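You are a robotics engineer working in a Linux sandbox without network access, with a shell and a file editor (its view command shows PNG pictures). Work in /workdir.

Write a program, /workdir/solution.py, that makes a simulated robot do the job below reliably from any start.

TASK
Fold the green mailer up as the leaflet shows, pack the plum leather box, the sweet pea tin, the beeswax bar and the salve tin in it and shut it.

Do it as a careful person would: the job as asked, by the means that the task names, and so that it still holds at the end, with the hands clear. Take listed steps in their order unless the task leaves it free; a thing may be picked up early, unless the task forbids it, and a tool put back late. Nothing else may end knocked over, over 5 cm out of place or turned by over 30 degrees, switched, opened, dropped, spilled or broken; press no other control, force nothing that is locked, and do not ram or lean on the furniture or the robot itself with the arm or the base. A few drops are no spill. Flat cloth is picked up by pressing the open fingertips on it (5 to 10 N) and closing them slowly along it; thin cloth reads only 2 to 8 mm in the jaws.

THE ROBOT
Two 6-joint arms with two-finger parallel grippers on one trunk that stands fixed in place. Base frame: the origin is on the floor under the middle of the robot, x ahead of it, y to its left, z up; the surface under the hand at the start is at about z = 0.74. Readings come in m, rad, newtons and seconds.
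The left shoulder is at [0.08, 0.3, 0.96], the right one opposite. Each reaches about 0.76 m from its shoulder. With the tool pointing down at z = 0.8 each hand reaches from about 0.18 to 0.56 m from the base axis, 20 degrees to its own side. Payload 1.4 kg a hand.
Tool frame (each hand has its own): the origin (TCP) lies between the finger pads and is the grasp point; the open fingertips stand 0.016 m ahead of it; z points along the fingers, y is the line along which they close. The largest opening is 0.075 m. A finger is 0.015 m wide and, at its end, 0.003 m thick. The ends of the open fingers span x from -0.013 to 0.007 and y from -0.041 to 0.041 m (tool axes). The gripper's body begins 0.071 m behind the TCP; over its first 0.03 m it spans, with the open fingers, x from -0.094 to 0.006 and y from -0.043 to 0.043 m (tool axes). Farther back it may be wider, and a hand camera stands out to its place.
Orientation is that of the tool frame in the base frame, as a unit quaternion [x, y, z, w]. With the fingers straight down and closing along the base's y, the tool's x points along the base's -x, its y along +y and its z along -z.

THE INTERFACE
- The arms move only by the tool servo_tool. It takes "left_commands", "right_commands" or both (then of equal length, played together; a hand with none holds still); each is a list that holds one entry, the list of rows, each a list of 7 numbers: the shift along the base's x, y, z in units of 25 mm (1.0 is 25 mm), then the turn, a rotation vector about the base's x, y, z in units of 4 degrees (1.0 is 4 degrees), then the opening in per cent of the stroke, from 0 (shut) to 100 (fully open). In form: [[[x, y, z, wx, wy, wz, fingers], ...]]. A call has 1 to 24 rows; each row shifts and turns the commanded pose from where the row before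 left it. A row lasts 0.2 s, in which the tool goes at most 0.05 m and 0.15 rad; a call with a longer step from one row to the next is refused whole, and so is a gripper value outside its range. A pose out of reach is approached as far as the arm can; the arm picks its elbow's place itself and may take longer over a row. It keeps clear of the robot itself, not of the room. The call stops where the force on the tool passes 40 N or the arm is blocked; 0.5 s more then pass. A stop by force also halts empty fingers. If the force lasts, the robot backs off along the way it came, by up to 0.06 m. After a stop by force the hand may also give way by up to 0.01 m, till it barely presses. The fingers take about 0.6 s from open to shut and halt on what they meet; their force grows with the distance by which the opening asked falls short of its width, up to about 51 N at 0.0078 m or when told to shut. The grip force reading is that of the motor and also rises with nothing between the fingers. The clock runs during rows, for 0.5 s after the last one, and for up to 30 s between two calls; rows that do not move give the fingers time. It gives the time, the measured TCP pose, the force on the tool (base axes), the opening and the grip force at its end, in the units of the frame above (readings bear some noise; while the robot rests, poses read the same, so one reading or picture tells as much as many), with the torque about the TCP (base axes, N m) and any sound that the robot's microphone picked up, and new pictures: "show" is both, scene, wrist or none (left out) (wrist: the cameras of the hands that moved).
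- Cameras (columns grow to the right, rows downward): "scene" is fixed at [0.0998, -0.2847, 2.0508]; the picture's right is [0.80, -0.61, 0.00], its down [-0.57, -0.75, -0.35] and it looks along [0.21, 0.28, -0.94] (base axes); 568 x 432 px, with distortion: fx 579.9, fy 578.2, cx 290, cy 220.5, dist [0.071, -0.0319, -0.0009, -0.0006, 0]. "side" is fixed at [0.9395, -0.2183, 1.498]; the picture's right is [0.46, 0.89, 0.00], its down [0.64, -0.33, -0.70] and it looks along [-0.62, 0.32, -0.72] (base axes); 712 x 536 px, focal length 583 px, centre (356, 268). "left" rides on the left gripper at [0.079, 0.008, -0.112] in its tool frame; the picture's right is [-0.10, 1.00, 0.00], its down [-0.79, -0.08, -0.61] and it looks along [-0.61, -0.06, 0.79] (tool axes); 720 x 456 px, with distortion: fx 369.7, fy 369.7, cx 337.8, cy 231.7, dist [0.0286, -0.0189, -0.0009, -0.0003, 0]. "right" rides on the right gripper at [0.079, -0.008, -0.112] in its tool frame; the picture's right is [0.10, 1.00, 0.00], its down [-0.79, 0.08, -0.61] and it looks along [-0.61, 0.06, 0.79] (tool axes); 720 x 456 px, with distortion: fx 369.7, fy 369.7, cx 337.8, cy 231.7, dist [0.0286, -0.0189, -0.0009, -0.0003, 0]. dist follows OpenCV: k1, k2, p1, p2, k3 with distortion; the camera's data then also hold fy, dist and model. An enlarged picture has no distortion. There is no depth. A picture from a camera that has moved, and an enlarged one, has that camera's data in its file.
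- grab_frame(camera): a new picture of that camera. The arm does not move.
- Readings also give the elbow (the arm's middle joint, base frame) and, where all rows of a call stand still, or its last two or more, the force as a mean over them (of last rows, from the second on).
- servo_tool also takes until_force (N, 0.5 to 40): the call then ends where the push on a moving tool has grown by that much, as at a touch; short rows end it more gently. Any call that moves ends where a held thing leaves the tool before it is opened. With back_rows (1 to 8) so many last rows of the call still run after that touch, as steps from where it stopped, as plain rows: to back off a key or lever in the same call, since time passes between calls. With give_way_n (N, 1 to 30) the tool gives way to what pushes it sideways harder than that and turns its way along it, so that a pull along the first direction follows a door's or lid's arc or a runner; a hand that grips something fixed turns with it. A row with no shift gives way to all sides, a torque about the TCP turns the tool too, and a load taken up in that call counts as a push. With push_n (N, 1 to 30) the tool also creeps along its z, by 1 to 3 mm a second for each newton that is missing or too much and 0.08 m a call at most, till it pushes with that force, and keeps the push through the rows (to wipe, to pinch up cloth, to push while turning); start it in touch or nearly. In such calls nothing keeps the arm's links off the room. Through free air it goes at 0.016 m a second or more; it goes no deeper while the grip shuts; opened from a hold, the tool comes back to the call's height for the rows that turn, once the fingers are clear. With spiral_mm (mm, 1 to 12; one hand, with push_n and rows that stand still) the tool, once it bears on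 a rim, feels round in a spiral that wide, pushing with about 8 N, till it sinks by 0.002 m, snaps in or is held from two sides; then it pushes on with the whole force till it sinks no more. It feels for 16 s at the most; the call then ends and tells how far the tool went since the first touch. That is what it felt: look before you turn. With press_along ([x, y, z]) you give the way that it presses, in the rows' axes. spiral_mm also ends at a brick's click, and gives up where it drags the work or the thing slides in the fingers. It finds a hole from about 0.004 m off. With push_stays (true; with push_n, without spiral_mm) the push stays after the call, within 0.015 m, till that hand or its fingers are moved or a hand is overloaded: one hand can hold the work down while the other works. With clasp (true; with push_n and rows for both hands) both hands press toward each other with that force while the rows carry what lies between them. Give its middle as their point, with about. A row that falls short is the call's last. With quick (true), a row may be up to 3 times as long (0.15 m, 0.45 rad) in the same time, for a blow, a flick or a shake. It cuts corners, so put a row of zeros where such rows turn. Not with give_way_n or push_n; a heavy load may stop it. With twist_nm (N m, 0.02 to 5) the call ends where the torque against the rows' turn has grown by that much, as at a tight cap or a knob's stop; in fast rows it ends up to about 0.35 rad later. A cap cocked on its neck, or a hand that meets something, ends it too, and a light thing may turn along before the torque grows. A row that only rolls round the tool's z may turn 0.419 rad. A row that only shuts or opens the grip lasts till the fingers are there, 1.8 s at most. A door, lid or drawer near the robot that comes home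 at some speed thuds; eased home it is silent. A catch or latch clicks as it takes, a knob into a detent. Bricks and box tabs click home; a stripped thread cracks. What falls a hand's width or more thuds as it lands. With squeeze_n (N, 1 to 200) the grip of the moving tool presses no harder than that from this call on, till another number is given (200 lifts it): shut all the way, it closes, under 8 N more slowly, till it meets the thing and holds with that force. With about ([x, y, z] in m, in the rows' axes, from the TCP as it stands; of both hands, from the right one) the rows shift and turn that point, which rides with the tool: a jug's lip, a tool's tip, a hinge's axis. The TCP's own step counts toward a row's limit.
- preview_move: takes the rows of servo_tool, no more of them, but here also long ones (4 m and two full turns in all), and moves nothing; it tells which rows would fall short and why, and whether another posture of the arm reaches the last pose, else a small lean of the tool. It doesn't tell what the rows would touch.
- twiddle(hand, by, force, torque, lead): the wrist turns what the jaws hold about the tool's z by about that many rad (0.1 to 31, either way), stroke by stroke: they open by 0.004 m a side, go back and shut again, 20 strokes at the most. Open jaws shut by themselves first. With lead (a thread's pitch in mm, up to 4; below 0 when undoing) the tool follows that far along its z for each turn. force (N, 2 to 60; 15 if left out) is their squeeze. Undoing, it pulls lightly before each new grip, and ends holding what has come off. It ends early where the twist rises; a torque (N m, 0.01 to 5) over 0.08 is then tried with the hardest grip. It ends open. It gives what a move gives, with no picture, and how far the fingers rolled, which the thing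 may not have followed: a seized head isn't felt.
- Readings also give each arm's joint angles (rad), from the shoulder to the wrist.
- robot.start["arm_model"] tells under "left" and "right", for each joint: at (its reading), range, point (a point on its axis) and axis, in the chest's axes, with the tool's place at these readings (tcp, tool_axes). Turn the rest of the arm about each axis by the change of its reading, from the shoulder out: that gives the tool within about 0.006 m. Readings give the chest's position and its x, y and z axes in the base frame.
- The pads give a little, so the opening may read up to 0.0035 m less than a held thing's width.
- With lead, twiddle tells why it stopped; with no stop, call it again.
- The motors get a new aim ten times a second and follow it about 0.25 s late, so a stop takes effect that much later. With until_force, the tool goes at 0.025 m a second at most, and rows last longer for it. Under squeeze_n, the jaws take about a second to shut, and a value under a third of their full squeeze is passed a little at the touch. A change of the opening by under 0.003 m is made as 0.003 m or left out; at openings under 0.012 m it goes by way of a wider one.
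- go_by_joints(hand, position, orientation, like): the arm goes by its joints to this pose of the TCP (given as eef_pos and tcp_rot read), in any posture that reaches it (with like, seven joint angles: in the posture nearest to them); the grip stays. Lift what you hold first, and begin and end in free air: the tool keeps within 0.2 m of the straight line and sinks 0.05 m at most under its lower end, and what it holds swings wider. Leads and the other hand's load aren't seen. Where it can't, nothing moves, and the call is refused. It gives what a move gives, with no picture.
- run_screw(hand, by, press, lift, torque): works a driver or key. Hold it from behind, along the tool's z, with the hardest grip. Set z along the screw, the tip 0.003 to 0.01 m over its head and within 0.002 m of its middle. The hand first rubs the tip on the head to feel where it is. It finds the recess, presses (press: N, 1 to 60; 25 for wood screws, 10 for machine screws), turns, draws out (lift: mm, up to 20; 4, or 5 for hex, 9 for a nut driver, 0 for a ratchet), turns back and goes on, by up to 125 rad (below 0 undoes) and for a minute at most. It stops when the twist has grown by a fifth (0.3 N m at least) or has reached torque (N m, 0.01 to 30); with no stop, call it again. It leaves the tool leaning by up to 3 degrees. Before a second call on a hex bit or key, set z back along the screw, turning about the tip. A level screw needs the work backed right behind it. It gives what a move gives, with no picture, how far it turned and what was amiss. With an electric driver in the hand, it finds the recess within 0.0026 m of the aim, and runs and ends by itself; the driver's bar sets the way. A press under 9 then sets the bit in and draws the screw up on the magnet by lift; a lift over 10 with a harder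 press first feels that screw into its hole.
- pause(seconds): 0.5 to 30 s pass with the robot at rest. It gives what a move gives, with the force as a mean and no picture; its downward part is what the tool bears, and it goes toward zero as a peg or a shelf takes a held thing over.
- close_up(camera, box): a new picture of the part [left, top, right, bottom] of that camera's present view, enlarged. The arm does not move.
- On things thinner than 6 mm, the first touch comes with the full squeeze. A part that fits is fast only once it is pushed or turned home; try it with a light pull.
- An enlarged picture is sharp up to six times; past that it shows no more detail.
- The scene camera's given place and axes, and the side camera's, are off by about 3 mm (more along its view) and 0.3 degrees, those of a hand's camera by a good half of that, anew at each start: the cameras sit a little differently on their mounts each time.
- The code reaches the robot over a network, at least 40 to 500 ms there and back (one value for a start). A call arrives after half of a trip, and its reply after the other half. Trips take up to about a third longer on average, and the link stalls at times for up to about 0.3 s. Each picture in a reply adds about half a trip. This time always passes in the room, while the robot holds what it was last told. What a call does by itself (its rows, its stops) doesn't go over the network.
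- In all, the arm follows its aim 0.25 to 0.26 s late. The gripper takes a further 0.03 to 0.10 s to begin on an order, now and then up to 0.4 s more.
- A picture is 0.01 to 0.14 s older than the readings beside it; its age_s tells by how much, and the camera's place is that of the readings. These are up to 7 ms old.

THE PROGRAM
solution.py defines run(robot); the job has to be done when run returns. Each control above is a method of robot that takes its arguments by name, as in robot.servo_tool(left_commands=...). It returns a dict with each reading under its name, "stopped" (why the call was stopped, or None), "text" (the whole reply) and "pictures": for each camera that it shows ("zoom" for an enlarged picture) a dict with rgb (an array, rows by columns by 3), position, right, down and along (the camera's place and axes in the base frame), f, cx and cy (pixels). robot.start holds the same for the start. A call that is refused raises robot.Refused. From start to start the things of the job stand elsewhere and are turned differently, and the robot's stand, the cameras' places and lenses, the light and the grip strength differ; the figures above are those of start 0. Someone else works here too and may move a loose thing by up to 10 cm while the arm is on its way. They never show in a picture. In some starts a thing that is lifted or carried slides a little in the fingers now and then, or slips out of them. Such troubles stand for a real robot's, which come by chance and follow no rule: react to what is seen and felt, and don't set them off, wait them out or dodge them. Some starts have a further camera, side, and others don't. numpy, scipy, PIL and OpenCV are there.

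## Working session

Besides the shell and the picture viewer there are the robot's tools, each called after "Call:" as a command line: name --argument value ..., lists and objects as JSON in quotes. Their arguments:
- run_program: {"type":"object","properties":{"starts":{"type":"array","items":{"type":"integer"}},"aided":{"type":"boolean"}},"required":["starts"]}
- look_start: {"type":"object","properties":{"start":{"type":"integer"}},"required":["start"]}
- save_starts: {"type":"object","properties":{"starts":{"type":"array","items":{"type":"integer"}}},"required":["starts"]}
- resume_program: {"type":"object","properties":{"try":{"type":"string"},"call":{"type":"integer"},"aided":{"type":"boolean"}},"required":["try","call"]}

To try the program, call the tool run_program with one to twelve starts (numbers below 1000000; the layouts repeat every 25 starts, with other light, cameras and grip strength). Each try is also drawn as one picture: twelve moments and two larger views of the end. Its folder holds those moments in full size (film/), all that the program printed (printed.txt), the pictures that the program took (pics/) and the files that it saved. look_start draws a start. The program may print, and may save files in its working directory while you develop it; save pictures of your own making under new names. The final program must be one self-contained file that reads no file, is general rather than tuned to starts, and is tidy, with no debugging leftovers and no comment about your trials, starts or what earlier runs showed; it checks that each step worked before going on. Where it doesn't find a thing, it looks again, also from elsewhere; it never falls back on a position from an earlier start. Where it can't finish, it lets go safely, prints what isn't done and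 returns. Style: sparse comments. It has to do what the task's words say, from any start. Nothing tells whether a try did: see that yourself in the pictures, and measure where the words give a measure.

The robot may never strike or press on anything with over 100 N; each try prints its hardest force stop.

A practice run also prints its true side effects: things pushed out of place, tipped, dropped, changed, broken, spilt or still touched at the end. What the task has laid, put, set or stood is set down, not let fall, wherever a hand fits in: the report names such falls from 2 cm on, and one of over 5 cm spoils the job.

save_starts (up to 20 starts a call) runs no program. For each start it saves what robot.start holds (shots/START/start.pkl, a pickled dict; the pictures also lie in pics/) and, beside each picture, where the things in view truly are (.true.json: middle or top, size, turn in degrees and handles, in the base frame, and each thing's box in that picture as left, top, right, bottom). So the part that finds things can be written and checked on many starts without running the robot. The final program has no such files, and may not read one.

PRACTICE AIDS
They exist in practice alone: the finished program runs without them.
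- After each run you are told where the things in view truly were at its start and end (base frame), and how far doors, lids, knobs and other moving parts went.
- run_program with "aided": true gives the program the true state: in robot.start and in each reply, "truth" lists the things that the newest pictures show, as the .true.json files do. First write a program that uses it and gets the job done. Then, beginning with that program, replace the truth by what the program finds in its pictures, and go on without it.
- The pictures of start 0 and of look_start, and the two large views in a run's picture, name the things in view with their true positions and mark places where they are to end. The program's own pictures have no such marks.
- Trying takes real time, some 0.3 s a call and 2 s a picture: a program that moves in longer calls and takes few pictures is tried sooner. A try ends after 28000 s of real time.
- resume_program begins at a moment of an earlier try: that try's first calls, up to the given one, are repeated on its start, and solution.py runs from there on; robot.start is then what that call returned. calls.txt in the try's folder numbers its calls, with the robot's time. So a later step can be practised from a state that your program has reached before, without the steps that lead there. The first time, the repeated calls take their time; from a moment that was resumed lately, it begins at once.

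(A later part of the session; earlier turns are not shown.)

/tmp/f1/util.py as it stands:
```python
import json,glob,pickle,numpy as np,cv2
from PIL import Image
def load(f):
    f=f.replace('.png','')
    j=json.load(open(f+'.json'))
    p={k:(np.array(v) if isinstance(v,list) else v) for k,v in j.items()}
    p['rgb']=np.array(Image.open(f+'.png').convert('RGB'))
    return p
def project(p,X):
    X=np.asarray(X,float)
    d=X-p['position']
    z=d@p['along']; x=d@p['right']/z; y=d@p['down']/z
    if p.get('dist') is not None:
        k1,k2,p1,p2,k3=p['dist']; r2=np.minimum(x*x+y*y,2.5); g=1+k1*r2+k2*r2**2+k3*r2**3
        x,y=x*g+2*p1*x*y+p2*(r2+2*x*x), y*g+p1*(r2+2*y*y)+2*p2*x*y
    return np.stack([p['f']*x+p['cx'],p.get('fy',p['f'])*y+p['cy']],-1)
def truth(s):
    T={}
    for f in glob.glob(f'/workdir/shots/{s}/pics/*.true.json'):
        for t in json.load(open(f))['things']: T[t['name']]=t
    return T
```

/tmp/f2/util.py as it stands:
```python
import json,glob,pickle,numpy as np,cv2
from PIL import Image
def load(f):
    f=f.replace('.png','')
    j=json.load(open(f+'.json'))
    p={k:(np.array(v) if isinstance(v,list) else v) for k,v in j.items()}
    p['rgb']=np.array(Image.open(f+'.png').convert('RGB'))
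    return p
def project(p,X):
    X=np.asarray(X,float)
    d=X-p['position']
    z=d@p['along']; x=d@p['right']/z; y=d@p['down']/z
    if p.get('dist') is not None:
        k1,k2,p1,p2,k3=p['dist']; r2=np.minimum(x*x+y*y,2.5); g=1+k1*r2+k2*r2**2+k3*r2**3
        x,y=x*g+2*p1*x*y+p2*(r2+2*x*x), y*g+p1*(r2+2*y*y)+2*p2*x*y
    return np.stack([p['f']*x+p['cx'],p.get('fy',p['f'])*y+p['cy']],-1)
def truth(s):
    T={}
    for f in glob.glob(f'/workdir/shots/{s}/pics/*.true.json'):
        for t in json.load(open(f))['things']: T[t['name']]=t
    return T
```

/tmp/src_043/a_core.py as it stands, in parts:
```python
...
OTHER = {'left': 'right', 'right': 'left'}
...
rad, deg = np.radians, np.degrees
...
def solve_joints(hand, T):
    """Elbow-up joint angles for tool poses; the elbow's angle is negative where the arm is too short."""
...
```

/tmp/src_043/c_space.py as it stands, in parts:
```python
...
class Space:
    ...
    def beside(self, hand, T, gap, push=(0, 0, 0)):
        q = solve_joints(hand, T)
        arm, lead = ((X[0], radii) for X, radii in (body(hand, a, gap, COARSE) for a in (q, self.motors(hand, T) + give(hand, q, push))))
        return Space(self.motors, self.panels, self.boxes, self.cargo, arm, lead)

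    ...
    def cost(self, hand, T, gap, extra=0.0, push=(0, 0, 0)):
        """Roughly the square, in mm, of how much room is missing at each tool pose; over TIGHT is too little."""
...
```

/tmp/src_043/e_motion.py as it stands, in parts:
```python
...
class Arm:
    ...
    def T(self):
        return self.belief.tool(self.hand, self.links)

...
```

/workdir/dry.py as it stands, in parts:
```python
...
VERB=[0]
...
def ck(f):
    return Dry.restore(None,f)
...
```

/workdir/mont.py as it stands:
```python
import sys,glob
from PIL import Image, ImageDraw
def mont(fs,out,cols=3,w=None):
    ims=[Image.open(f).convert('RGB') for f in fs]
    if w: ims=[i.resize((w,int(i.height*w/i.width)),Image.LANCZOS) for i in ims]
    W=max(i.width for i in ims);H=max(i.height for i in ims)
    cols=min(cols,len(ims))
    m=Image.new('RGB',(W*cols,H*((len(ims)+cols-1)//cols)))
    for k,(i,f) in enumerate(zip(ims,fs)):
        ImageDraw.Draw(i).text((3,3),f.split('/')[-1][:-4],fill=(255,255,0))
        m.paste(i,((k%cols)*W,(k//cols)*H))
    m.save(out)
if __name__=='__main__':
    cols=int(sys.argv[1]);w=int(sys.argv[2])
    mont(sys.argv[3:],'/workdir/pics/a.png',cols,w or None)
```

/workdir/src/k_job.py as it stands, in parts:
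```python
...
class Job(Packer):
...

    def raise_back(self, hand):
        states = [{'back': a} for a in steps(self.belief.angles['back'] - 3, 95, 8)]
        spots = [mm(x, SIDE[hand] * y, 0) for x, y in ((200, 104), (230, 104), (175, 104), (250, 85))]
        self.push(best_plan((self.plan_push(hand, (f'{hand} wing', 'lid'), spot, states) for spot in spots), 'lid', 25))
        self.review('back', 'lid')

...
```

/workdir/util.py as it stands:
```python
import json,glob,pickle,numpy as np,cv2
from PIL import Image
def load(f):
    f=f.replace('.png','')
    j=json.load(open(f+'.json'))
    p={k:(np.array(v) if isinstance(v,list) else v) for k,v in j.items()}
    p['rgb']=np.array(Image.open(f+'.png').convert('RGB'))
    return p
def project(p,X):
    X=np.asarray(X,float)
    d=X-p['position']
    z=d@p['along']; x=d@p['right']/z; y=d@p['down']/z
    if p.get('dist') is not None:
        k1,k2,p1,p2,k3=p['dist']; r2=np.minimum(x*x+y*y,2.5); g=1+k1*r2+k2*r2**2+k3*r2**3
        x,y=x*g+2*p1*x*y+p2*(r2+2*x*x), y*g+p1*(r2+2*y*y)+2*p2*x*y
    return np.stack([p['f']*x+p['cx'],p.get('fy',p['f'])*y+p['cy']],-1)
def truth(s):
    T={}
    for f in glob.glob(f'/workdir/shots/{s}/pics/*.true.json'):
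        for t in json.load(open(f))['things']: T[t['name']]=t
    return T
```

```bash
cd /workdir; cat src/d_view.py src/x_base.py; cat sm.py
```

```text
TABLE_COLOUR = np.array([160, 140, 120.0])
TABLE_SPOTS = np.array(list(product(np.arange(0.3, 0.67, 0.01), np.arange(-0.33, 0.28, 0.01), [TABLE_Z])))
# A tone is lightness, redness and yellowness, against the table's colour.
TONE_AXES = np.float32([[1 / 3, 1, 0.5], [1 / 3, -1, 0.5], [1 / 3, 0, -1]])
CHEST = pose(p=(0, 0, 0.96))
CORNERS = np.array([[a, b, c] for a in (-1, 1) for b in (-1, 1) for c in (-1, 1)])


class View:
    """A picture with its camera, and its pixels sorted by colour."""

    def __init__(self, camera, picture, arm=None):
        axes = np.c_[picture['right'], picture['down'], picture['along']]
        self.camera, self.T = camera, pose(Rot.from_matrix(axes).as_matrix(), picture['position'])
        self.mount, self.q = (inv(joint_frames(camera, arm.q)[0]) @ self.T, arm.links) if arm else (self.T, None)
        self.f = np.array([picture['f'], picture.get('fy') or picture['f']])
        self.c = np.array([picture['cx'], picture['cy']]) - 0.5
        self.dist = np.zeros(5) if picture.get('dist') is None else np.array(picture['dist'], float)
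        self.rgb = cv2.GaussianBlur(np.asarray(picture['rgb'], np.float32), (0, 0), 0.7)
        self.shape = self.rgb.shape[:2]
        self.hidden = np.zeros(self.shape, np.uint8)

    def pixels(self, X):
        """Pixels of points given in the camera's frame."""
        z = np.maximum(X[..., 2], 0.004)
        x, y = X[..., 0] / z, X[..., 1] / z
        k1, k2, p1, p2, k3 = self.dist
        r2 = np.minimum(x * x + y * y, 1.8)
        g = 1 + r2 * (k1 + r2 * (k2 + r2 * k3))
        xy = np.stack([x * g + p1 * 2 * x * y + p2 * (r2 + 2 * x * x), y * g + p1 * (r2 + 2 * y * y) + p2 * 2 * x * y], -1)
        return xy * self.f + self.c

    def project(self, X):
        return self.pixels(apply(inv(self.T), X))

    def depth(self, X):
        return (X - self.T[:3, 3]) @ self.T[:3, 2]

    def sample(self, image, uv, outside=0):
        flat = np.ascontiguousarray(uv, np.float32).reshape(-1, 2)
        padded = np.resize(flat, (max(1, -(-len(flat) // 1000)), 1000, 2))
        got = cv2.remap(image, padded, None, cv2.INTER_LINEAR, borderMode=cv2.BORDER_CONSTANT, borderValue=outside)
        return got.reshape((-1,) + image.shape[2:])[:len(flat)].reshape(uv.shape[:-1] + image.shape[2:])

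    def shows(self, uv, items=False):
        return self.sample(self.arms if items else self.hidden, uv, 1) == 0

    def hide(self, balls, boxes):
        self.hidden[:] = 0
        if self.camera in HANDS:
            self.hidden[int(0.775 * self.shape[0]):] = 1
        for X, radii in balls:
            for uv, z, r in zip(self.project(X), self.depth(X), radii):
                if z > r + 0.03 and np.abs(uv).max() < 3000:
                    cv2.circle(self.hidden, tuple(np.round(uv).astype(int)), int(self.f[0] * (1.15 * r + 0.003) / z), 1, -1)
        for k, (T, half) in enumerate(STAND[:1] + boxes):
            X = apply(T, CORNERS * half)
            if self.depth(X).min() > 0.03:
                cv2.fillConvexPoly(self.hidden, cv2.convexHull(np.clip(self.project(X), -9e3, 9e3).astype(np.int32)), 1)
            if k == 0:
                self.arms = self.hidden.copy()

    def balance(self, table):
        """Take the colour cast out by the table's colour, or by the one given where too little of it is seen."""
        uv = self.project(TABLE_SPOTS)
        seen = self.sample(self.rgb, uv[self.shows(uv) & (self.depth(TABLE_SPOTS) > 0.05)])
        seen = seen[(seen[:, 0] + seen[:, 2] > 1.65 * seen[:, 1]) & (seen[:, 1] > 50)]
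        self.table = np.median(seen, 0) if len(seen) > 120 else table
        colour = self.rgb / np.float32(self.table)
        self.tone = np.log(colour + 0.12) @ TONE_AXES
        r, g, b = cv2.split(colour * np.float32(TABLE_COLOUR * self.table[1] / TABLE_COLOUR[1]))
        self.tint = g - np.maximum(r, b)
        self.green = self.tint / (np.max([r, g, b], 0) + 12)
        self.greenness = cv2.resize(np.clip(self.green / 0.04 - 1, -1, 1) * (self.hidden == 0), None, fx=0.5, fy=0.5, interpolation=cv2.INTER_AREA)

    def cover(self, poses):
        """The green less the other colours within the panels' outlines, in square metres at one metre."""
        inside = np.zeros(self.greenness.shape, np.uint8)
        for name, T in poses.items():
            X = apply(inv(self.T) @ T, PANELS[name].corners)
            X = X[X[:, 2] > 0.03]
            if len(X) > 2:
                corners = np.clip(self.pixels(X) - 0.5, -4e3, 4e3) * 8
                cv2.fillConvexPoly(inside, cv2.convexHull(corners.astype(np.int32)), 1, shift=4)
        return self.greenness[inside > 0].sum() * 4 / self.f.prod()

    def edges(self, poses, names):
        """For each panel: the points where its face should be seen to end, and the way out in the picture."""
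        eye, found = self.T[:3, 3], []
        for name in names:
            panel, T = PANELS[name], poses[name]
            spots = panel.spots + CARD * EZ * (apply(inv(T), eye)[2] > 0)
            X, out = apply(T, spots), panel.normals @ T[:3, :3].T
            sight = eye - X
            sight /= np.linalg.norm(sight, axis=1)[:, None]
            uv, scale = self.project(X), self.f[0] / np.maximum(self.depth(X), 0.01)
            along = np.cross(T[:3, 2], out)
            t = self.project(X + 0.001 * along) - uv
            n = np.c_[t[:, 1], -t[:, 0]] / (np.linalg.norm(t, axis=1)[:, None] + 1e-9)
            n *= np.where(((self.project(X + 0.001 * out) - uv) * n).sum(1) < 0, -1, 1)[:, None]
            ok = (self.depth(X) > 0.04) & self.shows(uv) & (np.abs(sight @ T[:3, 2]) * scale > 70)
            across = np.cross(along, sight)
            across *= (np.sign((across * out).sum(1)) / (np.linalg.norm(across, axis=1) + 1e-9))[:, None]
            rim = np.abs((across @ T[:3, 2])) * CARD * scale * ((sight * out).sum(1) > 0) * panel.cut
            found.append((name, spots[ok], X[ok], uv[ok], n[ok], across[ok] / scale[ok, None], rim[ok]))
        edges = []
        for name, spots, X, uv, n, pixel, rim in found:
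            if len(X):
                front = first_hit(eye, np.r_[X - 2 * pixel, X + 2.5 * pixel], poses, name).reshape(2, -1)
                ok = (front.min(0) > 0.998) & ((rim > 1.3) | (front[1] == np.inf))
                edges.append((name, spots[ok], uv[ok], n[ok]))
        return edges

    def green_ends(self, uv, n, reach):
        """How far along n the nearest end of the green lies; nan where there is none within reach."""
        most = int(reach.max())
        offsets = np.arange(-most - 3, most + 4)
        line = uv[:, None] + offsets[:, None] * n[:, None]
        green, tint, clear = self.sample(self.green, line), self.sample(self.tint, line), self.shows(line)
        drop = tint[:, 2:-4] - tint[:, 4:-2]
        before, after = np.maximum(green[:, :-6], green[:, 1:-5]), np.minimum(green[:, 4:-2], green[:, 5:-1])
        good = (before > 0.06) & (after < 0.45 * before) & clear[:, :-6] & clear[:, 6:] & (drop > 3)
        good[:, 1:-1] &= (drop[:, 1:-1] >= drop[:, :-2]) & (drop[:, 1:-1] > drop[:, 2:])
        good[:, [0, -1]] = False
        good &= np.abs(offsets[3:-3]) <= reach[:, None]
        k = np.clip(np.where(good, np.abs(offsets[3:-3]), 1e3).argmin(1), 1, 2 * most - 1)
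        a, b, c = (drop[np.arange(len(k)), k + d] for d in (-1, 0, 1))
        return np.where(good.any(1), offsets[k + 3] + 0.5 * (a - c) / np.minimum(a - 2 * b + c, -1e-6), np.nan)


def twists(axes, points):
    return np.c_[axes, np.cross(points, axes)]


def slides(axes):
    return np.c_[np.zeros((len(axes), 3)), axes]


def nudge(T, d):
    return T @ pose(rot(d[3:], 1), d[:3])


class Belief:
    """What is known of the joints' offsets, the cameras' places, the mailer's place and its fold angles."""

    def __init__(self):
        def mount(shift, turn):
            return [shift / 1000] * 3 + [rad(turn)] * 3

        parts = {'place': [0.015, 0.015, rad(3)], 'scene': mount(5, 0.3), 'side': mount(5, 0.3), 'trunk': mm(5, 3, 3, 3, 5, 25)}
        for hand in HANDS:
            parts.update({hand + ' joints': mm(20, 8, 10, 32, 30, 50), hand: mount(1.7, 0.2), hand + ' play': mount(0.6, 0.14)})
        parts.update({name: [rad(0.1)] for name in FOLDS})
        ends = np.cumsum([len(part) for part in parts.values()])
        self.at = {name: slice(end - len(part), end) for (name, part), end in zip(parts.items(), ends)}
        self.first = np.concatenate(list(parts.values()))
        self.x, self.P, self.locked = np.zeros(ends[-1]), np.diag(self.first ** 2), set()
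        self['trunk'][:] = mm(0, 1, -3, 0, -24, 0)
        for hand in HANDS:
            self[hand + ' joints'][:] = mm(0, 10, -6, 0, 0, 0)

    def __getitem__(self, name):
        return self.x[self.at[name]]

    def set(self, name, value, sigma):
        at = self.at[name]
        self.x[at], self.P[at], self.P[:, at] = value, 0, 0
        self.P[at, at] = np.diag(np.broadcast_to(np.square(sigma), at.stop - at.start))

    def loosen(self, name, sigma):
        at = self.at[name]
        self.P[at, at] += np.diag(np.broadcast_to(np.square(sigma), at.stop - at.start))

    def put(self, M, sigma):
        self.set('place', (*M[:2, 3], heading(M)), (sigma, sigma, 6 * sigma))

    def lock(self, names):
        for name in names:
            self.set(name, rad(90), rad(0.5))
            self.locked.add(name)

    def doubt(self, name):
        return np.sqrt(np.diag(self.P)[self.at[name]])

    @property
    def M(self):
        x, y, yaw = self['place']
        return pose(rot(EZ, yaw), (x, y, TABLE_Z))

    @property
    def angles(self):
        return {name: float(deg(self[name][0])) for name in FOLDS}

    def poses(self, changes=None):
        state = {'floor': self.M, **self.angles, **(changes or {})}
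        return panel_poses(state['floor'], state)

    @property
    def trunk(self):
        return nudge(CHEST, self['trunk']) @ inv(CHEST)

    def tool(self, hand, q):
        return self.trunk @ joint_frames(hand, q + self[hand + ' joints'])[0]

    def joints(self, hand, T):
        return solve_joints(hand, inv(self.trunk) @ T) - self[hand + ' joints']

    def aim(self, view):
        """Put the view's camera where it is believed to be; returns how each unknown moves the world in it."""
        camera, moves = view.camera, np.zeros((len(self.x), 6))
        if camera in HANDS:
            T, points, axes = joint_frames(camera, view.q + self[camera + ' joints'])
            view.T = nudge(self.trunk @ T @ view.mount, self[camera] + self[camera + ' play'])
            moves[self.at[camera + ' joints']] = -twists(axes @ self.trunk[:3, :3].T, apply(self.trunk, points))
            moves[self.at['trunk']] = -np.r_[slides(np.eye(3)), twists(np.eye(3), CHEST[:3, 3])]
        else:
            view.T = nudge(view.mount, self[camera])
        axes = view.T[:3, :3].T
        for name in (camera, camera + ' play'):
            if name in self.at:
                moves[self.at[name]] = -np.r_[slides(axes), twists(axes, view.T[:3, 3])]
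        moves[self.at['place']] = np.r_[slides([EX, EY]), twists([EZ], self.M[:3, 3])]
        return moves

    def rows(self, view, moves, poses, name, spots, n):
        X = apply(poses[name], spots)
        uv = view.project(X)
        slope = np.stack([((view.project(X + 1e-4 * e) - uv) * n).sum(1) / 1e-4 for e in np.eye(3)], 1)
        moves = moves.copy()
        for fold in PANELS[name].chain:
            T = poses[fold]
            moves[self.at[fold]] = twists([T[:3, :3] @ PANELS[fold].axis], apply(T, PANELS[fold].point))
        return np.c_[np.cross(X, slope), slope] @ moves.T, np.hypot(0.6, 0.0004 * np.linalg.norm(slope, axis=1))

    def fit(self, views, schedule=(1, 0.7, 0.5, 0.3, 0.17, 0.08, 0, 0)):
        """Fit all unknowns to the card's edges; returns for each panel how many were expected and found."""
        for hand in HANDS:
            self.set(hand + ' play', 0, self.first[self.at[hand + ' play']])
        prior, root = self.x.copy(), np.linalg.cholesky(self.P + 1e-14 * np.eye(len(self.x)))
        H, u = np.eye(len(prior)), np.zeros(len(prior))
        for share in schedule:
            poses, parts, tally = self.poses(), [], {name: np.zeros(2) for name in PANELS}
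            for view in views:
                moves = self.aim(view)
                for name, spots, uv, n in view.edges(poses, PANELS):
                    if len(spots):
                        J, noise = self.rows(view, moves, poses, name, spots, n)
                        J = J @ root
                        reach = np.clip(2.5 * share * np.linalg.norm(J, axis=1), 2 + 2 * noise, 55)
                        off = view.green_ends(uv, n, reach)
                        ok = np.isfinite(off)
                        tally[name] += len(ok), (np.abs(off[ok]) < 2.5 * noise[ok]).sum()
                        parts.append((J[ok], off[ok], np.maximum(noise, reach / 5)[ok]))
            if not parts:
                break
            J, off, scale = (np.concatenate(part) for part in zip(*parts))
            step = np.zeros(len(u))
            for _ in range(6):
                w = 0.25 / (scale ** 2 + (off - J @ step) ** 2)
                H = J.T @ (w[:, None] * J) + np.eye(len(u))
                step = np.linalg.solve(H, J.T @ (w * off) - u)
            u += step
            self.x = prior + root @ u
        self.P = root @ np.linalg.solve(H, root.T)
        for view in views:
            self.aim(view)
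        return tally

    def probes(self, view):
        """Points that should look green (+1) and points round them that should not (-1), in the mailer's frame."""
        poses = self.poses()
        inner = [apply(poses[name], (panel.spots - 0.008 * panel.normals)[::4]) for name, panel in PANELS.items() if 'top' not in name]
        outer = [apply(poses[name], (panel.spots + 0.012 * panel.normals)[::3]) for name, panel in PANELS.items()]
        inner, outer = np.concatenate(inner), np.concatenate(outer)
        outer = outer[first_hit(view.T[:3, 3], outer, poses) == np.inf]
        weights = np.r_[np.full(len(inner), 1 / len(inner)), np.full(len(outer), -1 / max(len(outer), 1))]
        return apply(inv(self.M), np.r_[inner, outer]), weights

    def search(self, views, span, turn):
        """Move the mailer to where its shape covers the green best; returns how well, from -1 to 1."""
        for step in (0.016, 0.004):
            shifts = np.arange(-span, span + 1e-6, step)
            shifts = np.stack(np.meshgrid(shifts, shifts, [0]), -1).reshape(-1, 1, 3)
            turns = steps(-turn, turn, 5 * step)
            score, seen = np.zeros((2, len(turns), len(shifts)))
            for view in views:
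                X, weights = self.probes(view)
                for k, angle in enumerate(turns):
                    uv = view.project(apply(self.M @ pose(rot(EZ, angle)), X) + shifts)
                    score[k] += view.sample(view.greenness, uv / 2) @ weights
                    seen[k] += view.shows(uv) @ np.abs(weights)
            k, best = np.unravel_index((score / np.sqrt(seen + 0.3)).argmax(), score.shape)
            self.x[self.at['place']] += (*shifts[best, 0, :2], turns[k])
            span, turn = step, 5 * step
        self.set('place', self['place'].copy(), (0.005, 0.005, 0.025))
        return score[k, best] / (seen[k, best] + 0.1)

    def support(self, views, changes):
        """How well the pictures bear these fold angles out, by outline and by edges."""
        names = [name for name, panel in PANELS.items() if set(changes) & set(panel.chain)]
        poses, score = self.poses(changes), 0
        for view in views:
            score += view.cover(poses) * max(view.depth(self.M[:3, 3]), 0.15) ** 2 / 3e-5
            edges = view.edges(poses, names)
            if sum(len(edge[1]) for edge in edges):
                X = np.concatenate([apply(poses[name], spots) for name, spots, _, _ in edges])
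                uv, n = (np.concatenate([edge[k] for edge in edges]) for k in (2, 3))
                reach = 2 + 0.0025 * view.f[0] / view.depth(X)
                off = np.nan_to_num(view.green_ends(uv, n, reach), nan=99)
                score += (np.maximum(1 - (off / reach) ** 2, 0) - 0.3).sum()
        return score

    def scan(self, views, fold):
        """Set a fold to the angle that the pictures bear out best."""
        now, doubt = deg(self[fold][0]), max(deg(self.doubt(fold)[0]), 2)

        def best(angles):
            return max(angles, key=lambda angle: self.support(views, {fold: angle}) - 2.5 * np.log1p(((angle - now) / doubt) ** 2 / 2))

        rough = best([now, *steps(max(now - 70, -30), min(now + 50, 130), 4)])
        self.set(fold, rad(best(rough + np.arange(-3, 4))), rad(min(doubt, 3)))

    def refit(self, views, folds=()):
        """Fit, with a search for these folds' angles and for whatever is not seen where it should be."""
        for name in set(FOLDS) - self.locked:
            self.loosen(name, rad(np.clip(abs(self.angles[name]) / 8, 0.3, 2)))
        self.loosen('place', (0.001, 0.001, 0.005))
        for fold in folds:
            self.scan(views, fold)
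        x, P, fits = self.x.copy(), self.P.copy(), []
        for span in (0.016, 0.128, None):
            tally = self.fit(views)
            fits.append((sum(tally.values())[1] - 6 * len(fits), self.x.copy(), self.P, tally))
            lost = [name for name in FOLDS if name not in self.locked and poor(sum(tally[other] for other in FOLDS if name in PANELS[other].chain))]
            astray = poor(sum(count for name, count in tally.items() if abs(sum(self.angles[fold] for fold in PANELS[name].chain)) < 4))
            if not span or len(views) < 2 or not astray and (span > 0.1 or not lost):
                break
            self.P = P.copy()
            if astray:
                self.x = x.copy()
                for view in views:
                    self.aim(view)
                self.search(views, span, 4 * span)
            for fold in lost:
                self.scan(views, fold)
        _, self.x, self.P, tally = max(fits, key=itemgetter(0))
        for view in views:
            self.aim(view)
        return tally


def poor(count):
    return count[1] < 0.55 * count[0] - 2


import pickle, os, time, traceback
np.set_printoptions(suppress=True, precision=3, linewidth=200)
LOG = open('log.txt', 'w')
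def log(*a):
    print(*a, file=LOG, flush=True)
SHORT = lambda k: k.replace('left ', 'L').replace('right ', 'R').replace(' wall', '').replace('wall ', '').replace('lid wing', 'wing').replace('front ear', 'fe').replace('back ear', 'be').replace('lid tuck', 'tuck').replace(' flap', '')
LONG = {SHORT(n): n for n in FOLDS}
ITEM_NAMES = ('plum leather box', 'sweet pea tin', 'beeswax bar', 'salve tin')
def tool(down, across):
    z = unit(down); x = unit(np.asarray(across, float) - z * (z @ across))
    return np.c_[x, np.cross(z, x), z]
class _P(pickle.Pickler):
    def persistent_id(s, o):
        if isinstance(o, type) and globals().get(o.__name__) is o: return o.__name__
class _U(pickle.Unpickler):
    def persistent_load(s, n): return globals()[n]
class X(Job):
    cheat = False; fresh = (); limit = 950
    def __init__(s, robot):
        s.n = 0; s.fing = {}; s.ang = {}; s.data = []; s.t = 0; s.trueM = None; s.true = {}; s.seen = set()
        super().__init__(robot)
        s.note(robot.start); log('wall clock', time.strftime('%X'))
    def note(s, r):
        for t in r.get('truth') or []:
            s.true[t['name']] = t
            if 'now' in t and t['name'].startswith('green'): s.ang[SHORT(t['name'][13:])] = t['now']; s.seen.add(SHORT(t['name'][13:]))
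            if t['name'] == 'green mailer': s.trueM = pose(rot(EZ, rad(t['yaw'] + 90)), t['centre'][:2] + [.74]); s.tilt = t['tilt']; s.truez = t['centre'][2]
    def true_things(s):
        for n in ITEM_NAMES:
            if n in s.true: t = s.true[n]; s.things[n] = pose(rot(EZ, rad(t['yaw'])), t['centre']), np.array(t['size']) / 2
    def show_truth(s, tag, belief=True):
        if s.trueM is None:
            log('  ', tag, s.n, f'{s.t:.0f}s', s.belief['place'], ' '.join(f'{SHORT(k)}:{v:.0f}' for k, v in s.belief.angles.items() if abs(v) > .6)); return
        b = s.belief.angles
        log('  ', tag, s.n, f'{s.t:.0f}s', 'dM', (apply(inv(s.M), s.trueM[:3, 3])[:2] * 1000).round(1).tolist(), round(deg(rotvec(s.trueM[:3, :3] @ s.M[:3, :3].T))[2], 1), f'tilt{s.tilt}' if s.tilt else '',
            ' '.join(f"{k}:{v:.0f}{'' if k in s.seen else '?'}" + (f'({b[LONG[k]]:.0f})' if k in LONG and abs(b[LONG[k]] - v) > 1.5 else '') for k, v in sorted(s.ang.items()) if abs(v) > .6 or k in LONG and abs(b[LONG[k]]) > 1.5))
        s.fresh, s.seen = s.seen, set()
    def adopt(s):
        s.belief.set('place', (*s.trueM[:2, 3], heading(s.trueM)), [1e-3, 1e-3, .01])
        for k, v in s.ang.items():
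            if k in LONG and (k in s.fresh or not s.cheat): s.belief.set(LONG[k], rad(v), .01)
    def look(s, cameras=None, folds=()):
        views, count = super().look(cameras, folds)
        s.show_truth('LOOK ' + str(count.astype(int).tolist()))
        return views, count
    def item_error(s, name, T):
        t = s.true.get(name)
        if not t: return (T[:2, 3] * 1000).round().tolist()
        return ((T[:3, 3] - t['centre']) * 1000).round().astype(int).tolist() + [round((deg(heading(T)) - t['yaw'] + 90) % 180 - 90)]
    def announce(s, what):
        s.k = getattr(s, 'k', 0) + 1
        log('STEP', s.k, what, s.tries[what], 'place', s.belief['place'] * (1, 1, 57.3), s.holding, s.grip)
        s.tries[what] -= 1; s.checkpoint(f'{s.k:02d}'); s.tries[what] += 1
        if s.t > s.limit: raise SystemExit
    def trouble(s, failure):
        log('TROUBLE', repr(failure), traceback.format_exc()[-500:] if not isinstance(failure, Failure) else '')
    def recover(s, failure):
        try: super().recover(failure)
        except Exception as e: log('TROUBLE in recover', traceback.format_exc()[-500:]); raise
    def report(s):
        if s.trueM is None: return
        s.zoom('side' if 'side' in s.fixed else 'scene', s.outline()); s.show_truth('MID')
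        for h, a in s.arms.items():
            if np.abs(a.aim.push).max() > .5 and a.aim.push[2] > -10:
                d = solve_joints(h, a.sent) - a.q
                fr = FRICTION + FRICTION_RISE * np.abs(loads(h, a.q, a.push)); tau = STIFFNESS * (d - a.way * fr); J = np.array([give(h, a.q, e) * STIFFNESS for e in np.eye(3)]); w = 1 / (STIFFNESS * fr)
                F = np.linalg.lstsq(J.T * w[:, None], tau * w, rcond=None)[0]
                log('      force', h, (F @ s.M[:3, :3]).round(1), 'ff', (a.aim.push @ s.M[:3, :3]).round(1))
    M = property(lambda s: s.belief.M)
    def checkpoint(s, name):
        d = dict(s.__dict__); d.pop('robot'); d['data'] = []
        _P(open(f'ck_{name}.pkl', 'wb')).dump(d); log('CHECKPOINT', name, s.n, f't={s.t}', time.strftime('%X'), f'cpu {time.process_time():.0f}')
    @classmethod
    def restore(c, robot, f):
        s = c.__new__(c); s.__dict__.update(_U(open('/workdir/runs/' + f, 'rb')).load()); s.robot = robot; s.n0 = s.n
        for k, v in dict(cargo={}, clicks=0, home=s.M, bounds=mm(280, 280, 440)).items(): s.__dict__.setdefault(k, v)
        s.belief.__dict__.setdefault('locked', set())
        return s
    def rewind(s, run, n):
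        s.n = n; s.note(s.robot.start)
        for h, a in s.arms.items():
            a.read(s.robot.start)
            D = [d for d in pickle.load(open(f'/workdir/runs/{run}/data.pkl', 'rb')) if d['h'] == h and d['n'] <= n]
            if D:
                d = D[-1]; a.restart(d['rows'][-1][6] * STROKE / 100); a.way, a.push = d['way'], d['push']; a.path = a.links
                a.aim = Aim(a.T, a.aim.gap, a.push); a.sent = joint_frames(h, d['cmd'])[0]
    def call(s, control, **k):
        before = {h: a.q.copy() for h, a in s.arms.items()}
        s.n += 1
        r = super().call(control, **k); s.t = r.get('time', s.t); s.note(r)
        if control == 'servo_tool':
            extra = [l[:150] for l in r['text'].split('\n') if not l.startswith(('time', 'left_', 'right_', 'chest', 'left joints', 'right joints', 'truth', 'stopped')) and l]
            log(s.n, f'{s.t:.0f}s', *[f"{h[0]} {s.tip(h).round().astype(int).tolist()} e{((a.T[:3,3]-a.aim.T[:3,3])@s.M[:3,:3]*1000).round(0).astype(int).tolist()} F{a.force.round().astype(int).tolist()} g{a.gap*1000:.0f}" for h, a in s.arms.items() if h + '_commands' in k], (r['stopped'] or '')[:90], extra or '')
            for h, a in s.arms.items():
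                if h + '_commands' in k:
                    s.data.append(dict(n=s.n, h=h, q=a.q, before=before[h], cmd=solve_joints(h, a.sent), wanted=a.wanted, way=a.way, push=a.aim.push, rows=k[h + '_commands'][0], F=a.force))
            pickle.dump(s.data, open('data.pkl', 'wb'))
        return r
    def tip(s, h):
        return (apply(inv(s.M) @ s.arms[h].T, (0, s.fing.get(h, 0) * s.arms[h].gap / 2, .016)) * 1000).round(1)
    def at(s, p, R, f=0, gap=.075, push=(0, 0, 0)):
        a = Aim(s.M @ pose(R, np.array(p) / 1000 - R @ np.array([0, f * gap / 2, .016])), gap, s.M[:3, :3] @ push); a.f = f
        return a
    def go(s, left=None, right=None, settle=False, **k):
        P = {h: v if isinstance(v, list) else [v] for h, v in (('left', left), ('right', right)) if v is not None}
        for h, v in P.items():
            for a in v:
                s.fing[h] = getattr(a, 'f', 0)
                if joint_room(solve_joints(h, a.T)) < .02: log('   TIGHT', h, solve_joints(h, a.T))
        r = s.move(P, **k)
        if settle: s.settle(P)
        return r
def guard(f):
    def run(robot):
        try: f(robot)
        except (Exception, SystemExit):
            log(traceback.format_exc()[-900:])
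        log('END', time.strftime('%X'), f'cpu {time.process_time():.0f}')
    return run
"""sm.py RUN [from_step [to_step]] : steps with the last look of each;  -v: all lines"""
import sys,re
v='-v' in sys.argv; a=[x for x in sys.argv[1:] if x!='-v']; lo=int(a[1]) if len(a)>1 else 0; hi=int(a[2]) if len(a)>2 else 999 if len(a)<2 or not v else lo
def thin(l):
    l=re.sub(r' \S+:-?[012]\??(?= |$)','',l); l=re.sub(r' [LR](outer|top|inner):(88|89|90|91|92)\??(?= |$)','',l) if not v else l
    return re.sub(r'\s+',' ',l.replace(', ',',').replace('; the commanded pose is now the measured',''))[:200]
k=0; last=None; out=[]
for l in open(f'runs/{a[0]}/log.txt'):
    l=l.rstrip()
    if l.startswith('STEP'):
        if last and not v: out[-1]+=' => '+last
        last=None; k=int(l.split()[1])
        if lo<=k<=hi: out.append(thin(l[5:]) if v else re.sub(r' place.*','',l[5:]))
    elif lo<=k<=hi and k:
        if v:
            if not l.startswith('CHECKP'): out.append('  '+thin(l))
        elif 'LOOK' in l: last=thin(re.sub(r'.*LOOK \[.*?\] \d+ ','',l))
        elif l.startswith(('TROUBLE','RESULT')): out[-1]+=' !!'+thin(l[8:])[:70]
if last and not v: out[-1]+=' => '+last
print('\n'.join(out))
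```

```bash
cd /workdir; cat dry.py; cat rl.py; cat pp.py; ls runs | tail -15; ls runs/043_start112 | head -50
```

```text
"""kinematic dry run of the job"""
import sys,glob,pickle,json,time,io,os
os.environ['OMP_NUM_THREADS']=os.environ['OPENBLAS_NUM_THREADS']='1'
from util import load,truth,Image
for _f in sorted(glob.glob('/workdir/src/[a-w]_*.py')): exec(compile(open(_f).read(),_f,'exec'))
exec(compile(open('/workdir/src/x_base.py').read().replace("open('log.txt', 'w')","sys.stdout"),'x_base','exec'))
_d=open('/workdir/dev.py').read(); exec(_d[_d.index('def true_M'):])
VERB=[0]
def log(*a):
    if VERB[0]: print(*a)
class Fake:
    class Refused(Exception): pass
    def __init__(s,st): s.start=pickle.load(open(f'/workdir/shots/{st}/start.pkl','rb'))
class Dry(X):
    noise=0; width=.04; hist=()
    def move(s,paths,step=.025,turn=.11,rest=0,**k):
        P={h:spread(s.arms[h].aim,p,step,turn) for h,p in paths.items()}
        s.t+=.2*(np.ceil(max(l for l,_ in P.values()))+rest+1)+.8
        for h,(l,at) in P.items():
            a=s.arms[h]; was=a.aim.gap; a.aim=at(1); a.path=s.belief.joints(h,a.aim.T); a.push=a.aim.push; a.q=a.wanted=a.path-slack(loads(h,a.path,a.push),a.way); a.sent=joint_frames(h,a.q)[0]
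            a.gap=a.aim.gap or (a.gap if was==0 else {SQUEEZE:.06,CARRY:s.width,35:.009,40:.002}.get(k.get('squeeze_n'),0))
            if k.get('squeeze_n')==6: s.clicks+=2; a.gap=.009
    def look(s,cameras=None,folds=()):
        s.t+=.4
        if s.noise and cameras is None: s.belief.x[s.belief.at['place']]+=s.rng.normal(0,s.noise,3)*(1,1,6)
        for name, T in s.packed.items(): s.things[name] = s.belief.M @ T, ITEMS[name].half
        return [],np.array([50.,50.])
    def carry(s,plan,name): s.width=plan.width; super().carry(plan,name)
    def report(s): pass
    def refind(s,*a): pass
    def watch_for_items(s,*a): pass
    def check_contents(s): s.arrange(PARKED); s.checked=True
    def settle(s,*a,**k): pass
    def checkpoint(s,n): pass
    def let_go(s):
        if s.grip in('front','ears') and not s.belief.locked and not s.handing: put(s,front=43)
        super().let_go()
    handing=False
    def hold(s,*a):
        s.handing=True; super().hold(*a); s.handing=False
    def announce(s,what):
        log('STEP',what,round(s.t),s.belief['place']*(1,1,57.3),f'cpu {time.process_time():.0f}')
        s.hist+=(what,)
        if what==s.until: raise SystemExit
    until=None
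    def trouble(s,f):
        s.hist+=('!! '+repr(f),); log(traceback.format_exc()[-600:] if not isinstance(f,Failure) else repr(f))
def mk(st=None,P=None,seed=0,**ang):
    w=Dry(Fake(16 if st is None else st)); M=true_M(st) if P is None else pose(rot(EZ,rad(P[2])),(P[0],P[1],.74))
    w.belief.set('place',(*M[:2,3],heading(M)),.001); w.rng=np.random.default_rng(seed)
    w.home=M[:3,3]; w.edge=w.outline()[:,0].min()-.015
    if st is not None:
        for n,t in truth(st).items():
            if n in ITEM_NAMES: w.things[n]=pose(rot(EZ,rad(t['yaw'])),t['centre']),np.array(t['size'])/2
    w.move({h:[PARKED[h]] for h in HANDS}); put(w,**ang); return w
def put(w,**ang):
    for k,v in ang.items(): w.belief.set(LONG.get(k,k),rad(v),.01)
def ck(f):
    return Dry.restore(None,f)
def pic(w,views=((180,50),(-90,25),(-35,30)),hands=None,state=None,size=.7,text=''):
    H=hands or [(h,a.aim.T,a.aim.gap) for h,a in w.arms.items()]
    return [draw(w.belief.poses(state),H,w.M[:3,3]+.08*EZ,az=az+deg(heading(w.M)),el=el,size=size,boxes=list(w.things.values()),text=text) for az,el in views]
if __name__=='__main__':
    VERB[0]=int(sys.argv[2]) if len(sys.argv)>2 else 0
    for st in eval(sys.argv[1]):
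        w=mk(st); w.noise=float(sys.argv[3]) if len(sys.argv)>3 else 0; c=time.process_time()
        if len(w.things)<4: print(st,'missing',set(ITEMS)-set(w.things)); w.packed={n:pose(p=ITEMS[n].place+.011*EZ) for n in ITEMS if n not in w.things}; w.things.update({n:(pose(p=(2,0,0)),ITEMS[n].half) for n in w.packed})
        so=sys.stdout
        r=w.work()
        print(st,r,f't={w.t:.0f} cpu={time.process_time()-c:.0f}',[h for k,h in enumerate(w.hist) if h.startswith(('!!','move')) or h in w.hist[:k]],flush=True)
from dry import *
def picture_files(run):
    P=[p for p in sorted(glob.glob(f'runs/{run}/pics/*.png'),key=lambda p:int(p.split('/')[-1].split('_')[0])) if '/000_' not in p]
    C=[int(l.split()[0]) for l in open(f'runs/{run}/calls.txt') if l[0].isdigit() and l.split()[-1] in('close_up','grab_frame')][-len(P):]
    return dict(zip(C,P))
def at_call(run,k,n):
    w=ck(f'{run}/ck_{k:02d}.pkl')
    for d in pickle.load(open(f'runs/{run}/data.pkl','rb')):
        if d['n']<=n: a=w.arms[d['h']]; a.q=d['q']; a.way=d['way']; a.push=d['push']; a.gap=d['rows'][-1][6]*.00075
    return w
def views_of(w,run,calls):
    F=picture_files(run); V=[]
    for n in calls:
        p=load(F[n]); c=F[n].split('_')[-1][:-4]
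        V.append(w.view(c if c in HANDS else 'scene' if p['position'][2]>1.8 else 'side',p))
    return V
def angs(w): return ' '.join(f'{SHORT(k)}:{v:.0f}' for k,v in w.belief.angles.items() if abs(v)>1.5)
"""pp.py RUN COLS W call... : montage of the pictures that these calls took"""
import sys,glob,subprocess
run=sys.argv[1]; P=[p for p in sorted(glob.glob(f'runs/{run}/pics/*.png'),key=lambda p:int(p.split('/')[-1].split('_')[0])) if '/000_' not in p]
C=[int(l.split()[0]) for l in open(f'runs/{run}/calls.txt') if l[0].isdigit() and l.split()[-1] in('close_up','grab_frame')]
C=C[-len(P):]
F=[P[C.index(int(n))] for n in sys.argv[4:]]; print(len(C),len(P),F)
subprocess.run(['python3','mont.py',*sys.argv[2:4],*F])
042_start5
042_start7
042_start8
043_start102
043_start104
043_start106
043_start109
043_start110
043_start111
043_start112
043_start114
043_start115
043_start118
043_start119
043_start121
calls.txt
ck_01.pkl
ck_02.pkl
ck_03.pkl
ck_04.pkl
ck_05.pkl
ck_06.pkl
ck_07.pkl
ck_08.pkl
ck_09.pkl
ck_10.pkl
ck_11.pkl
ck_12.pkl
ck_13.pkl
ck_14.pkl
ck_15.pkl
ck_16.pkl
ck_17.pkl
ck_18.pkl
ck_19.pkl
ck_20.pkl
ck_21.pkl
ck_22.pkl
ck_23.pkl
ck_24.pkl
ck_25.pkl
ck_26.pkl
ck_27.pkl
ck_28.pkl
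ck_29.pkl
ck_30.pkl
ck_31.pkl
ck_32.pkl
ck_33.pkl
ck_34.pkl
ck_end.pkl
data.pkl
film
film.png
log.txt
pics
printed.txt
solution.py
```

```bash
cd /workdir; python3 sm.py 043_start104; echo; python3 sm.py 043_start109 ; echo; python3 sm.py 043_start115; for d in runs/043_*; do ls $d/pics | grep -c 000_side; done | tr '\n' ' '
```

```text
1 find the mailer 1 => 18s dM [-0.8,-6.1] -0.0
2 start the back wall 1 => 83s dM [-1.2,-6.0] -0.5 Rbe:16 back:24
3 fold the back wall 1 => 126s dM [-1.9,-5.0] -0.5 Rbe:16 back:17
4 start the back wall 2 => 162s dM [-1.1,-4.8] -0.5 Rbe:14 back:26
5 fold the back wall 2 => 213s dM [-1.2,-4.6] -0.1 Lbe:-9 Rbe:-3 back:77
6 start the front wall 1 => 265s dM [-0.5,-5.5] 0.4 Lbe:-9? Rbe:-3 Rfe:18(16) back:74 front:47
7 stand the front wall up 1 => 293s dM [-0.9,-4.6] -0.3 Lbe:-9 Rbe:-3 Rfe:16 back:72 front:86
8 fold the right front ear 1 => 314s dM [-0.9,-4.5] -0.4 Lbe:-9? Rbe:-3 Rfe:90 back:72? front:87
9 fold the right back ear 1 => 336s dM [-1.1,-4.5] -0.5 Lbe:-9? Rbe:86(77) Rfe:90 back:62? front:87
10 raise the back wall 1 => 359s dM [-0.8,-4.4] -0.5 Lbe:-8 Rbe:86? Rfe:90? back:77 front:87
11 brace the walls 1 !!Failure('there is no clear way for the hands') => 359s dM [-0.8,-4.4] -0.5 Lbe:-8 Rbe:86? Rfe:90? back:77 front:87
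12 brace the walls 2 !!Failure('there is no clear way for the hands') => 359s dM [0.2,-4.4] -0.5 Lbe:-8 Ltop:0(2) Rbe:86? Rfe:90? Rtop:-0?(2) back:77 front:87
13 brace the walls 3 !!Failure('there is no clear way for the hands') => 359s dM [0.1,-4.3] -0.5 Lbe:-8 Ltop:0(2) Rbe:86? Rfe:90? Rinner:0?(-3) Rtop:-0?(3) back:77 front:87
14 brace the walls 4 !!Failure('there is no clear way for the hands') => 359s dM [0.1,-4.3] -0.5 Lbe:-8 Ltop:0(3) Rbe:86? Rfe:90? Rinner:0?(-4) Rtop:-0?(4) back:77 front:87
15 brace the walls 5 !!Failure('there is no clear way for the hands') !!race the walls => 359s dM [0.1,-5.3] -0.5 Lbe:-8 Ltop:0(3) Rbe:86? Rfe:90? Rinner:0?(-6) Rtop:-0?(5) back:77 front:87

1 find the mailer 1 => 17s dM [3.5,-2.6] -0.2
2 start the back wall 1 => 74s dM [2.4,-2.0] 0.1 Rbe:17 back:25
3 fold the back wall 1 => 108s dM [2.8,-2.1] 0.2 Rbe:17 back:17
4 start the back wall 2 => 137s dM [2.8,-2.4] 0.0 Rbe:14 back:27
5 fold the back wall 2 => 182s dM [1.8,-2.1] -0.1 Rbe:14 back:17
6 start the back wall 3 !!Failure('the ear did not rise') => 212s dM [3.4,-2.0] -0.1 tilt12 Lbe:5 Lfe:0?(14) Ltop:0(2) Rbe:14 Rtop:0(3) back:13(2) front:1(24)
7 start the back wall 4 => 266s dM [1.8,-2.6] 0.3 Lbe:23 Linner:1(-0) Rbe:14? Rinner:0(-2) Rtop:0(3) back:29
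8 fold the back wall 3 => 310s dM [2.1,-2.3] 0.4 Lbe:-3 Linner:1?(-1) Ltop:1?(3) Rinner:-0(-2) Rtop:0(2) back:72
9 start the front wall 1 => 360s dM [1.7,-2.0] -0.4 Lbe:-3? Linner:1(-1) Ltop:1(3) Rfe:16 Rinner:0(-2) Rtop:0(2) back:70 front:44
10 stand the front wall up 1 => 384s dM [1.6,-2.0] 0.0 Lbe:-3 Linner:1(-1) Ltop:1(3) Rfe:16 Rinner:0(-2) Rtop:0(2) back:68 front:85
11 fold the right front ear 1 => 402s dM [1.5,-2.1] -0.1 Lbe:-3? Linner:1?(-1) Ltop:1(3) Rfe:87 Rinner:0(-3) Rtop:0(3) back:68? front:86
12 fold the right back ear 1 => 420s dM [1.5,-2.0] -0.1 Lbe:-3? Linner:1?(-1) Ltop:1(3) Rbe:83 Rfe:87 Rinner:0(-3) Rtop:0(4) back:56? front:86
13 raise the back wall 1 !!Failure('there is no clear way for the hands') => 431s dM [1.5,-1.9] -0.1 Lbe:-3 Linner:1(-1) Ltop:1(4) Rbe:83 Rfe:87 Rinner:-0(-4) Rtop:0?(4) back:56 front:86
14 raise the back wall 2 !!Failure('there is no clear way for the hands') => 431s dM [1.5,-1.9] -0.1 Lbe:-3 Linner:1(-1) Ltop:1(4) Rbe:83 Rfe:87 Rinner:-0(-4) Rtop:0?(4) back:56 front:86
15 raise the back wall 3 !!Failure('there is no clear way for the hands') => 431s dM [1.4,-1.9] -0.1 Lbe:-3 Linner:1(-1) Ltop:1(4) Rbe:83 Rfe:87 Rinner:-0(-4) Rtop:0?(4) back:56 front:86
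16 raise the back wall 4 !!Failure('there is no clear way for the hands') => 431s dM [1.4,-1.9] -0.1 Lbe:-3 Linner:1(-2) Ltop:1(5) Rbe:83 Rfe:87 Rinner:-0(-4) Rtop:0?(4) back:56 front:86
17 raise the back wall 5 !!Failure('there is no clear way for the hands') !!aise the back wall => 431s dM [1.3,-1.9] -0.2 Lbe:-3 Linner:1(-2) Ltop:1(5) Rbe:83 Rfe:87 Rinner:-0(-3) Rtop:0?(4) back:56 front:86

1 find the mailer 1 => 21s dM [-4.4,-3.2] 0.2
2 move the salve tin aside 1
3 start the back wall 1 => 118s dM [-2.9,-4.4] -0.4 Lbe:19 back:24
4 fold the back wall 1 => 166s dM [-2.9,-2.7] -0.1 Rbe:-4 back:76
5 move the plum leather box aside 1
6 start the front wall 1 => 255s dM [-2.5,-2.6] -0.4 Rbe:-4 Rfe:24 back:74 front:46
7 stand the front wall up 1 => 286s dM [-2.8,-2.9] -0.1 Rbe:-4 Rfe:24 back:72 front:85
8 fold the right front ear 1 => 309s dM [-3.1,-2.7] -0.2 Rbe:-4 Rfe:89 back:72? front:86
9 fold the right back ear 1 => 332s dM [-2.7,-2.6] -0.1 Rbe:83 Rfe:89 back:58? front:86
10 raise the back wall 1 !!Failure('there is no clear way for the hands') => 344s dM [-2.8,-2.5] -0.0 Rbe:83 Rfe:89 back:58 front:86
11 raise the back wall 2 !!Failure('there is no clear way for the hands') => 344s dM [-2.9,-2.4] -0.0 Rbe:83 Rfe:89 back:58 front:86
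12 raise the back wall 3 !!Failure('there is no clear way for the hands') => 344s dM [-2.9,-2.3] -0.0 Ltop:1(3) Rbe:83 Rfe:89 Rinner:-0?(-2) back:58 front:86
13 raise the back wall 4 !!Failure('there is no clear way for the hands') => 344s dM [-3.0,-2.3] -0.0 Ltop:1(3) Rbe:83 Rfe:89 Rinner:-0?(-3) back:58 front:86
14 raise the back wall 5 !!Failure('there is no clear way for the hands') !!aise the back wall => 344s dM [-3.0,-2.2] -0.0 Linner:1(-1) Ltop:1(4) Rbe:83 Rfe:89 Rinner:-0?(-3) Rtop:0?(2) back:58 front:86
2 2 2 2 2 2 2 2 2 2 2 2 
```

```bash
cd /workdir; grep CHECKP runs/043_start112/log.txt | awk '{printf "%s %s %s cpu%s | ", $2,$4,$5,$7}'; echo; ls shots/*/pics/*side.png | wc -l; cat > /tmp/d1.py <<'E'
from dry import *
VERB[0]=1
for f,fn in (('043_start104/ck_11.pkl','brace'),('043_start109/ck_13.pkl','raise_back'),('043_start115/ck_10.pkl','raise_back')):
    w=ck(f); print(f,w.belief['place'],w.holding,w.grip)
    old=w.ways
    def ways(goals):
        now, alone = {hand: arm.aim for hand, arm in w.arms.items()}, w.space()
        for hand,goal in goals.items():
            other = now[OTHER[hand]]
            space = alone.beside(OTHER[hand], other.T, other.gap, other.push)
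            print('  ways',hand,'start',space.cost(hand,now[hand].T[None],now[hand].gap).round(),alone.cost(hand,now[hand].T[None],now[hand].gap).round(),'goal',space.cost(hand,goal.T[None],goal.gap).round(),alone.cost(hand,goal.T[None],goal.gap).round(), deg(solve_joints(hand,now[hand].T)).round(),deg(solve_joints(hand,goal.T)).round(), now[hand].gap, goal.gap)
        c=time.process_time(); r=old(goals); print('   ->',bool(r),round(time.process_time()-c,1)); return r
    w.ways=ways
    try: getattr(w,fn)('right')
    except Failure as e: print(repr(e))
E
python3 /tmp/d1.py 2>&1 || (cp /tmp/d1.py . && python3 d1.py)
```

```text
01 t=0 09:24:08 cpu1 | 02 t=16.9 09:25:51 cpu16 | 03 t=78.8 09:33:44 cpu22 | 04 t=115.4 09:38:00 cpu32 | 05 t=168.6 09:43:20 cpu42 | 06 t=196.7 09:47:12 cpu44 | 07 t=215.7 09:49:39 cpu48 | 08 t=235.6 09:52:04 cpu54 | 09 t=253.4 09:54:13 cpu60 | 10 t=274.4 09:56:24 cpu63 | 11 t=299.6 09:58:13 cpu70 | 12 t=318.5 09:59:37 cpu76 | 13 t=338.4 10:01:00 cpu81 | 14 t=372.4 10:04:19 cpu83 | 15 t=394.5 10:07:04 cpu90 | 16 t=442.7 10:13:49 cpu96 | 17 t=456.9 10:15:32 cpu101 | 18 t=503.5 10:18:19 cpu103 | 19 t=529.4 10:20:05 cpu109 | 20 t=529.4 10:20:36 cpu111 | 21 t=555.0 10:21:46 cpu114 | 22 t=555.0 10:22:17 cpu116 | 23 t=593.5 10:24:02 cpu118 | 24 t=628.5 10:25:53 cpu120 | 25 t=656.2 10:27:21 cpu122 | 26 t=674.5 10:28:23 cpu126 | 27 t=674.5 10:28:57 cpu134 | 28 t=716.7 10:31:00 cpu136 | 29 t=720.7 10:31:55 cpu143 | 30 t=720.7 10:31:55 cpu143 | 31 t=763.1 10:36:32 cpu148 | 32 t=787.4 10:39:53 cpu153 | 33 t=833.0 10:44:38 cpu159 | 34 t=902.3 10:49:08 cpu168 | end t=947.0 10:51:51 cpu177 | 
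25
043_start104/ck_11.pkl [ 0.392 -0.014  0.008] left front
   bridge right 37 (45, 0, 0)
  ways right start [3.] [3.] goal [0.] [0.] [  3.  79. -57. 165.  40.  84.] [  9.  31. 115.  25.  46. 103.] 0.0 0.067
   -> False 5.7
  ways right start [3.] [3.] goal [0.] [0.] [  3.  79. -57. 165.  40.  84.] [  8.   1. 115.  64.  90. -55.] 0.0 0.04
   -> False 3.5
Failure('there is no clear way for the hands')
043_start109/ck_13.pkl [ 0.387 -0.01   0.019] left front
  ways right start [0.] [0.] goal [0.] [0.] [  1.  40. 107.  25.  32. -47.] [  1.  84. -58. 161.  42.  83.] 0.0 0
   -> False 3.7
  ways right start [0.] [0.] goal [0.] [0.] [  1.  40. 107.  25.  32. -47.] [  8.   1. 115.  64.  90. -55.] 0.0 0.04
   -> True 0.1
  ways right start [0.] [0.] goal [0.] [0.] [  8.   1. 115.  64.  90. -55.] [  1.  84. -58. 161.  42.  83.] 0.04 0
   -> False 4.8
Failure('there is no clear way for the hands')
043_start115/ck_10.pkl [ 0.394 -0.012  0.036] left front
  ways right start [0.] [0.] goal [0.] [0.] [  3.  36. 112.  17.  33. -33.] [  1.  81. -58. 159.  47.  80.] 0.0 0
   -> False 3.8
  ways right start [0.] [0.] goal [0.] [0.] [  3.  36. 112.  17.  33. -33.] [  8.   1. 115.  64.  90. -55.] 0.0 0.04
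   -> True 0.1
  ways right start [0.] [0.] goal [0.] [0.] [  8.   1. 115.  64.  90. -55.] [  1.  81. -58. 159.  47.  80.] 0.04 0
   -> False 5.1
Failure('there is no clear way for the hands')
```

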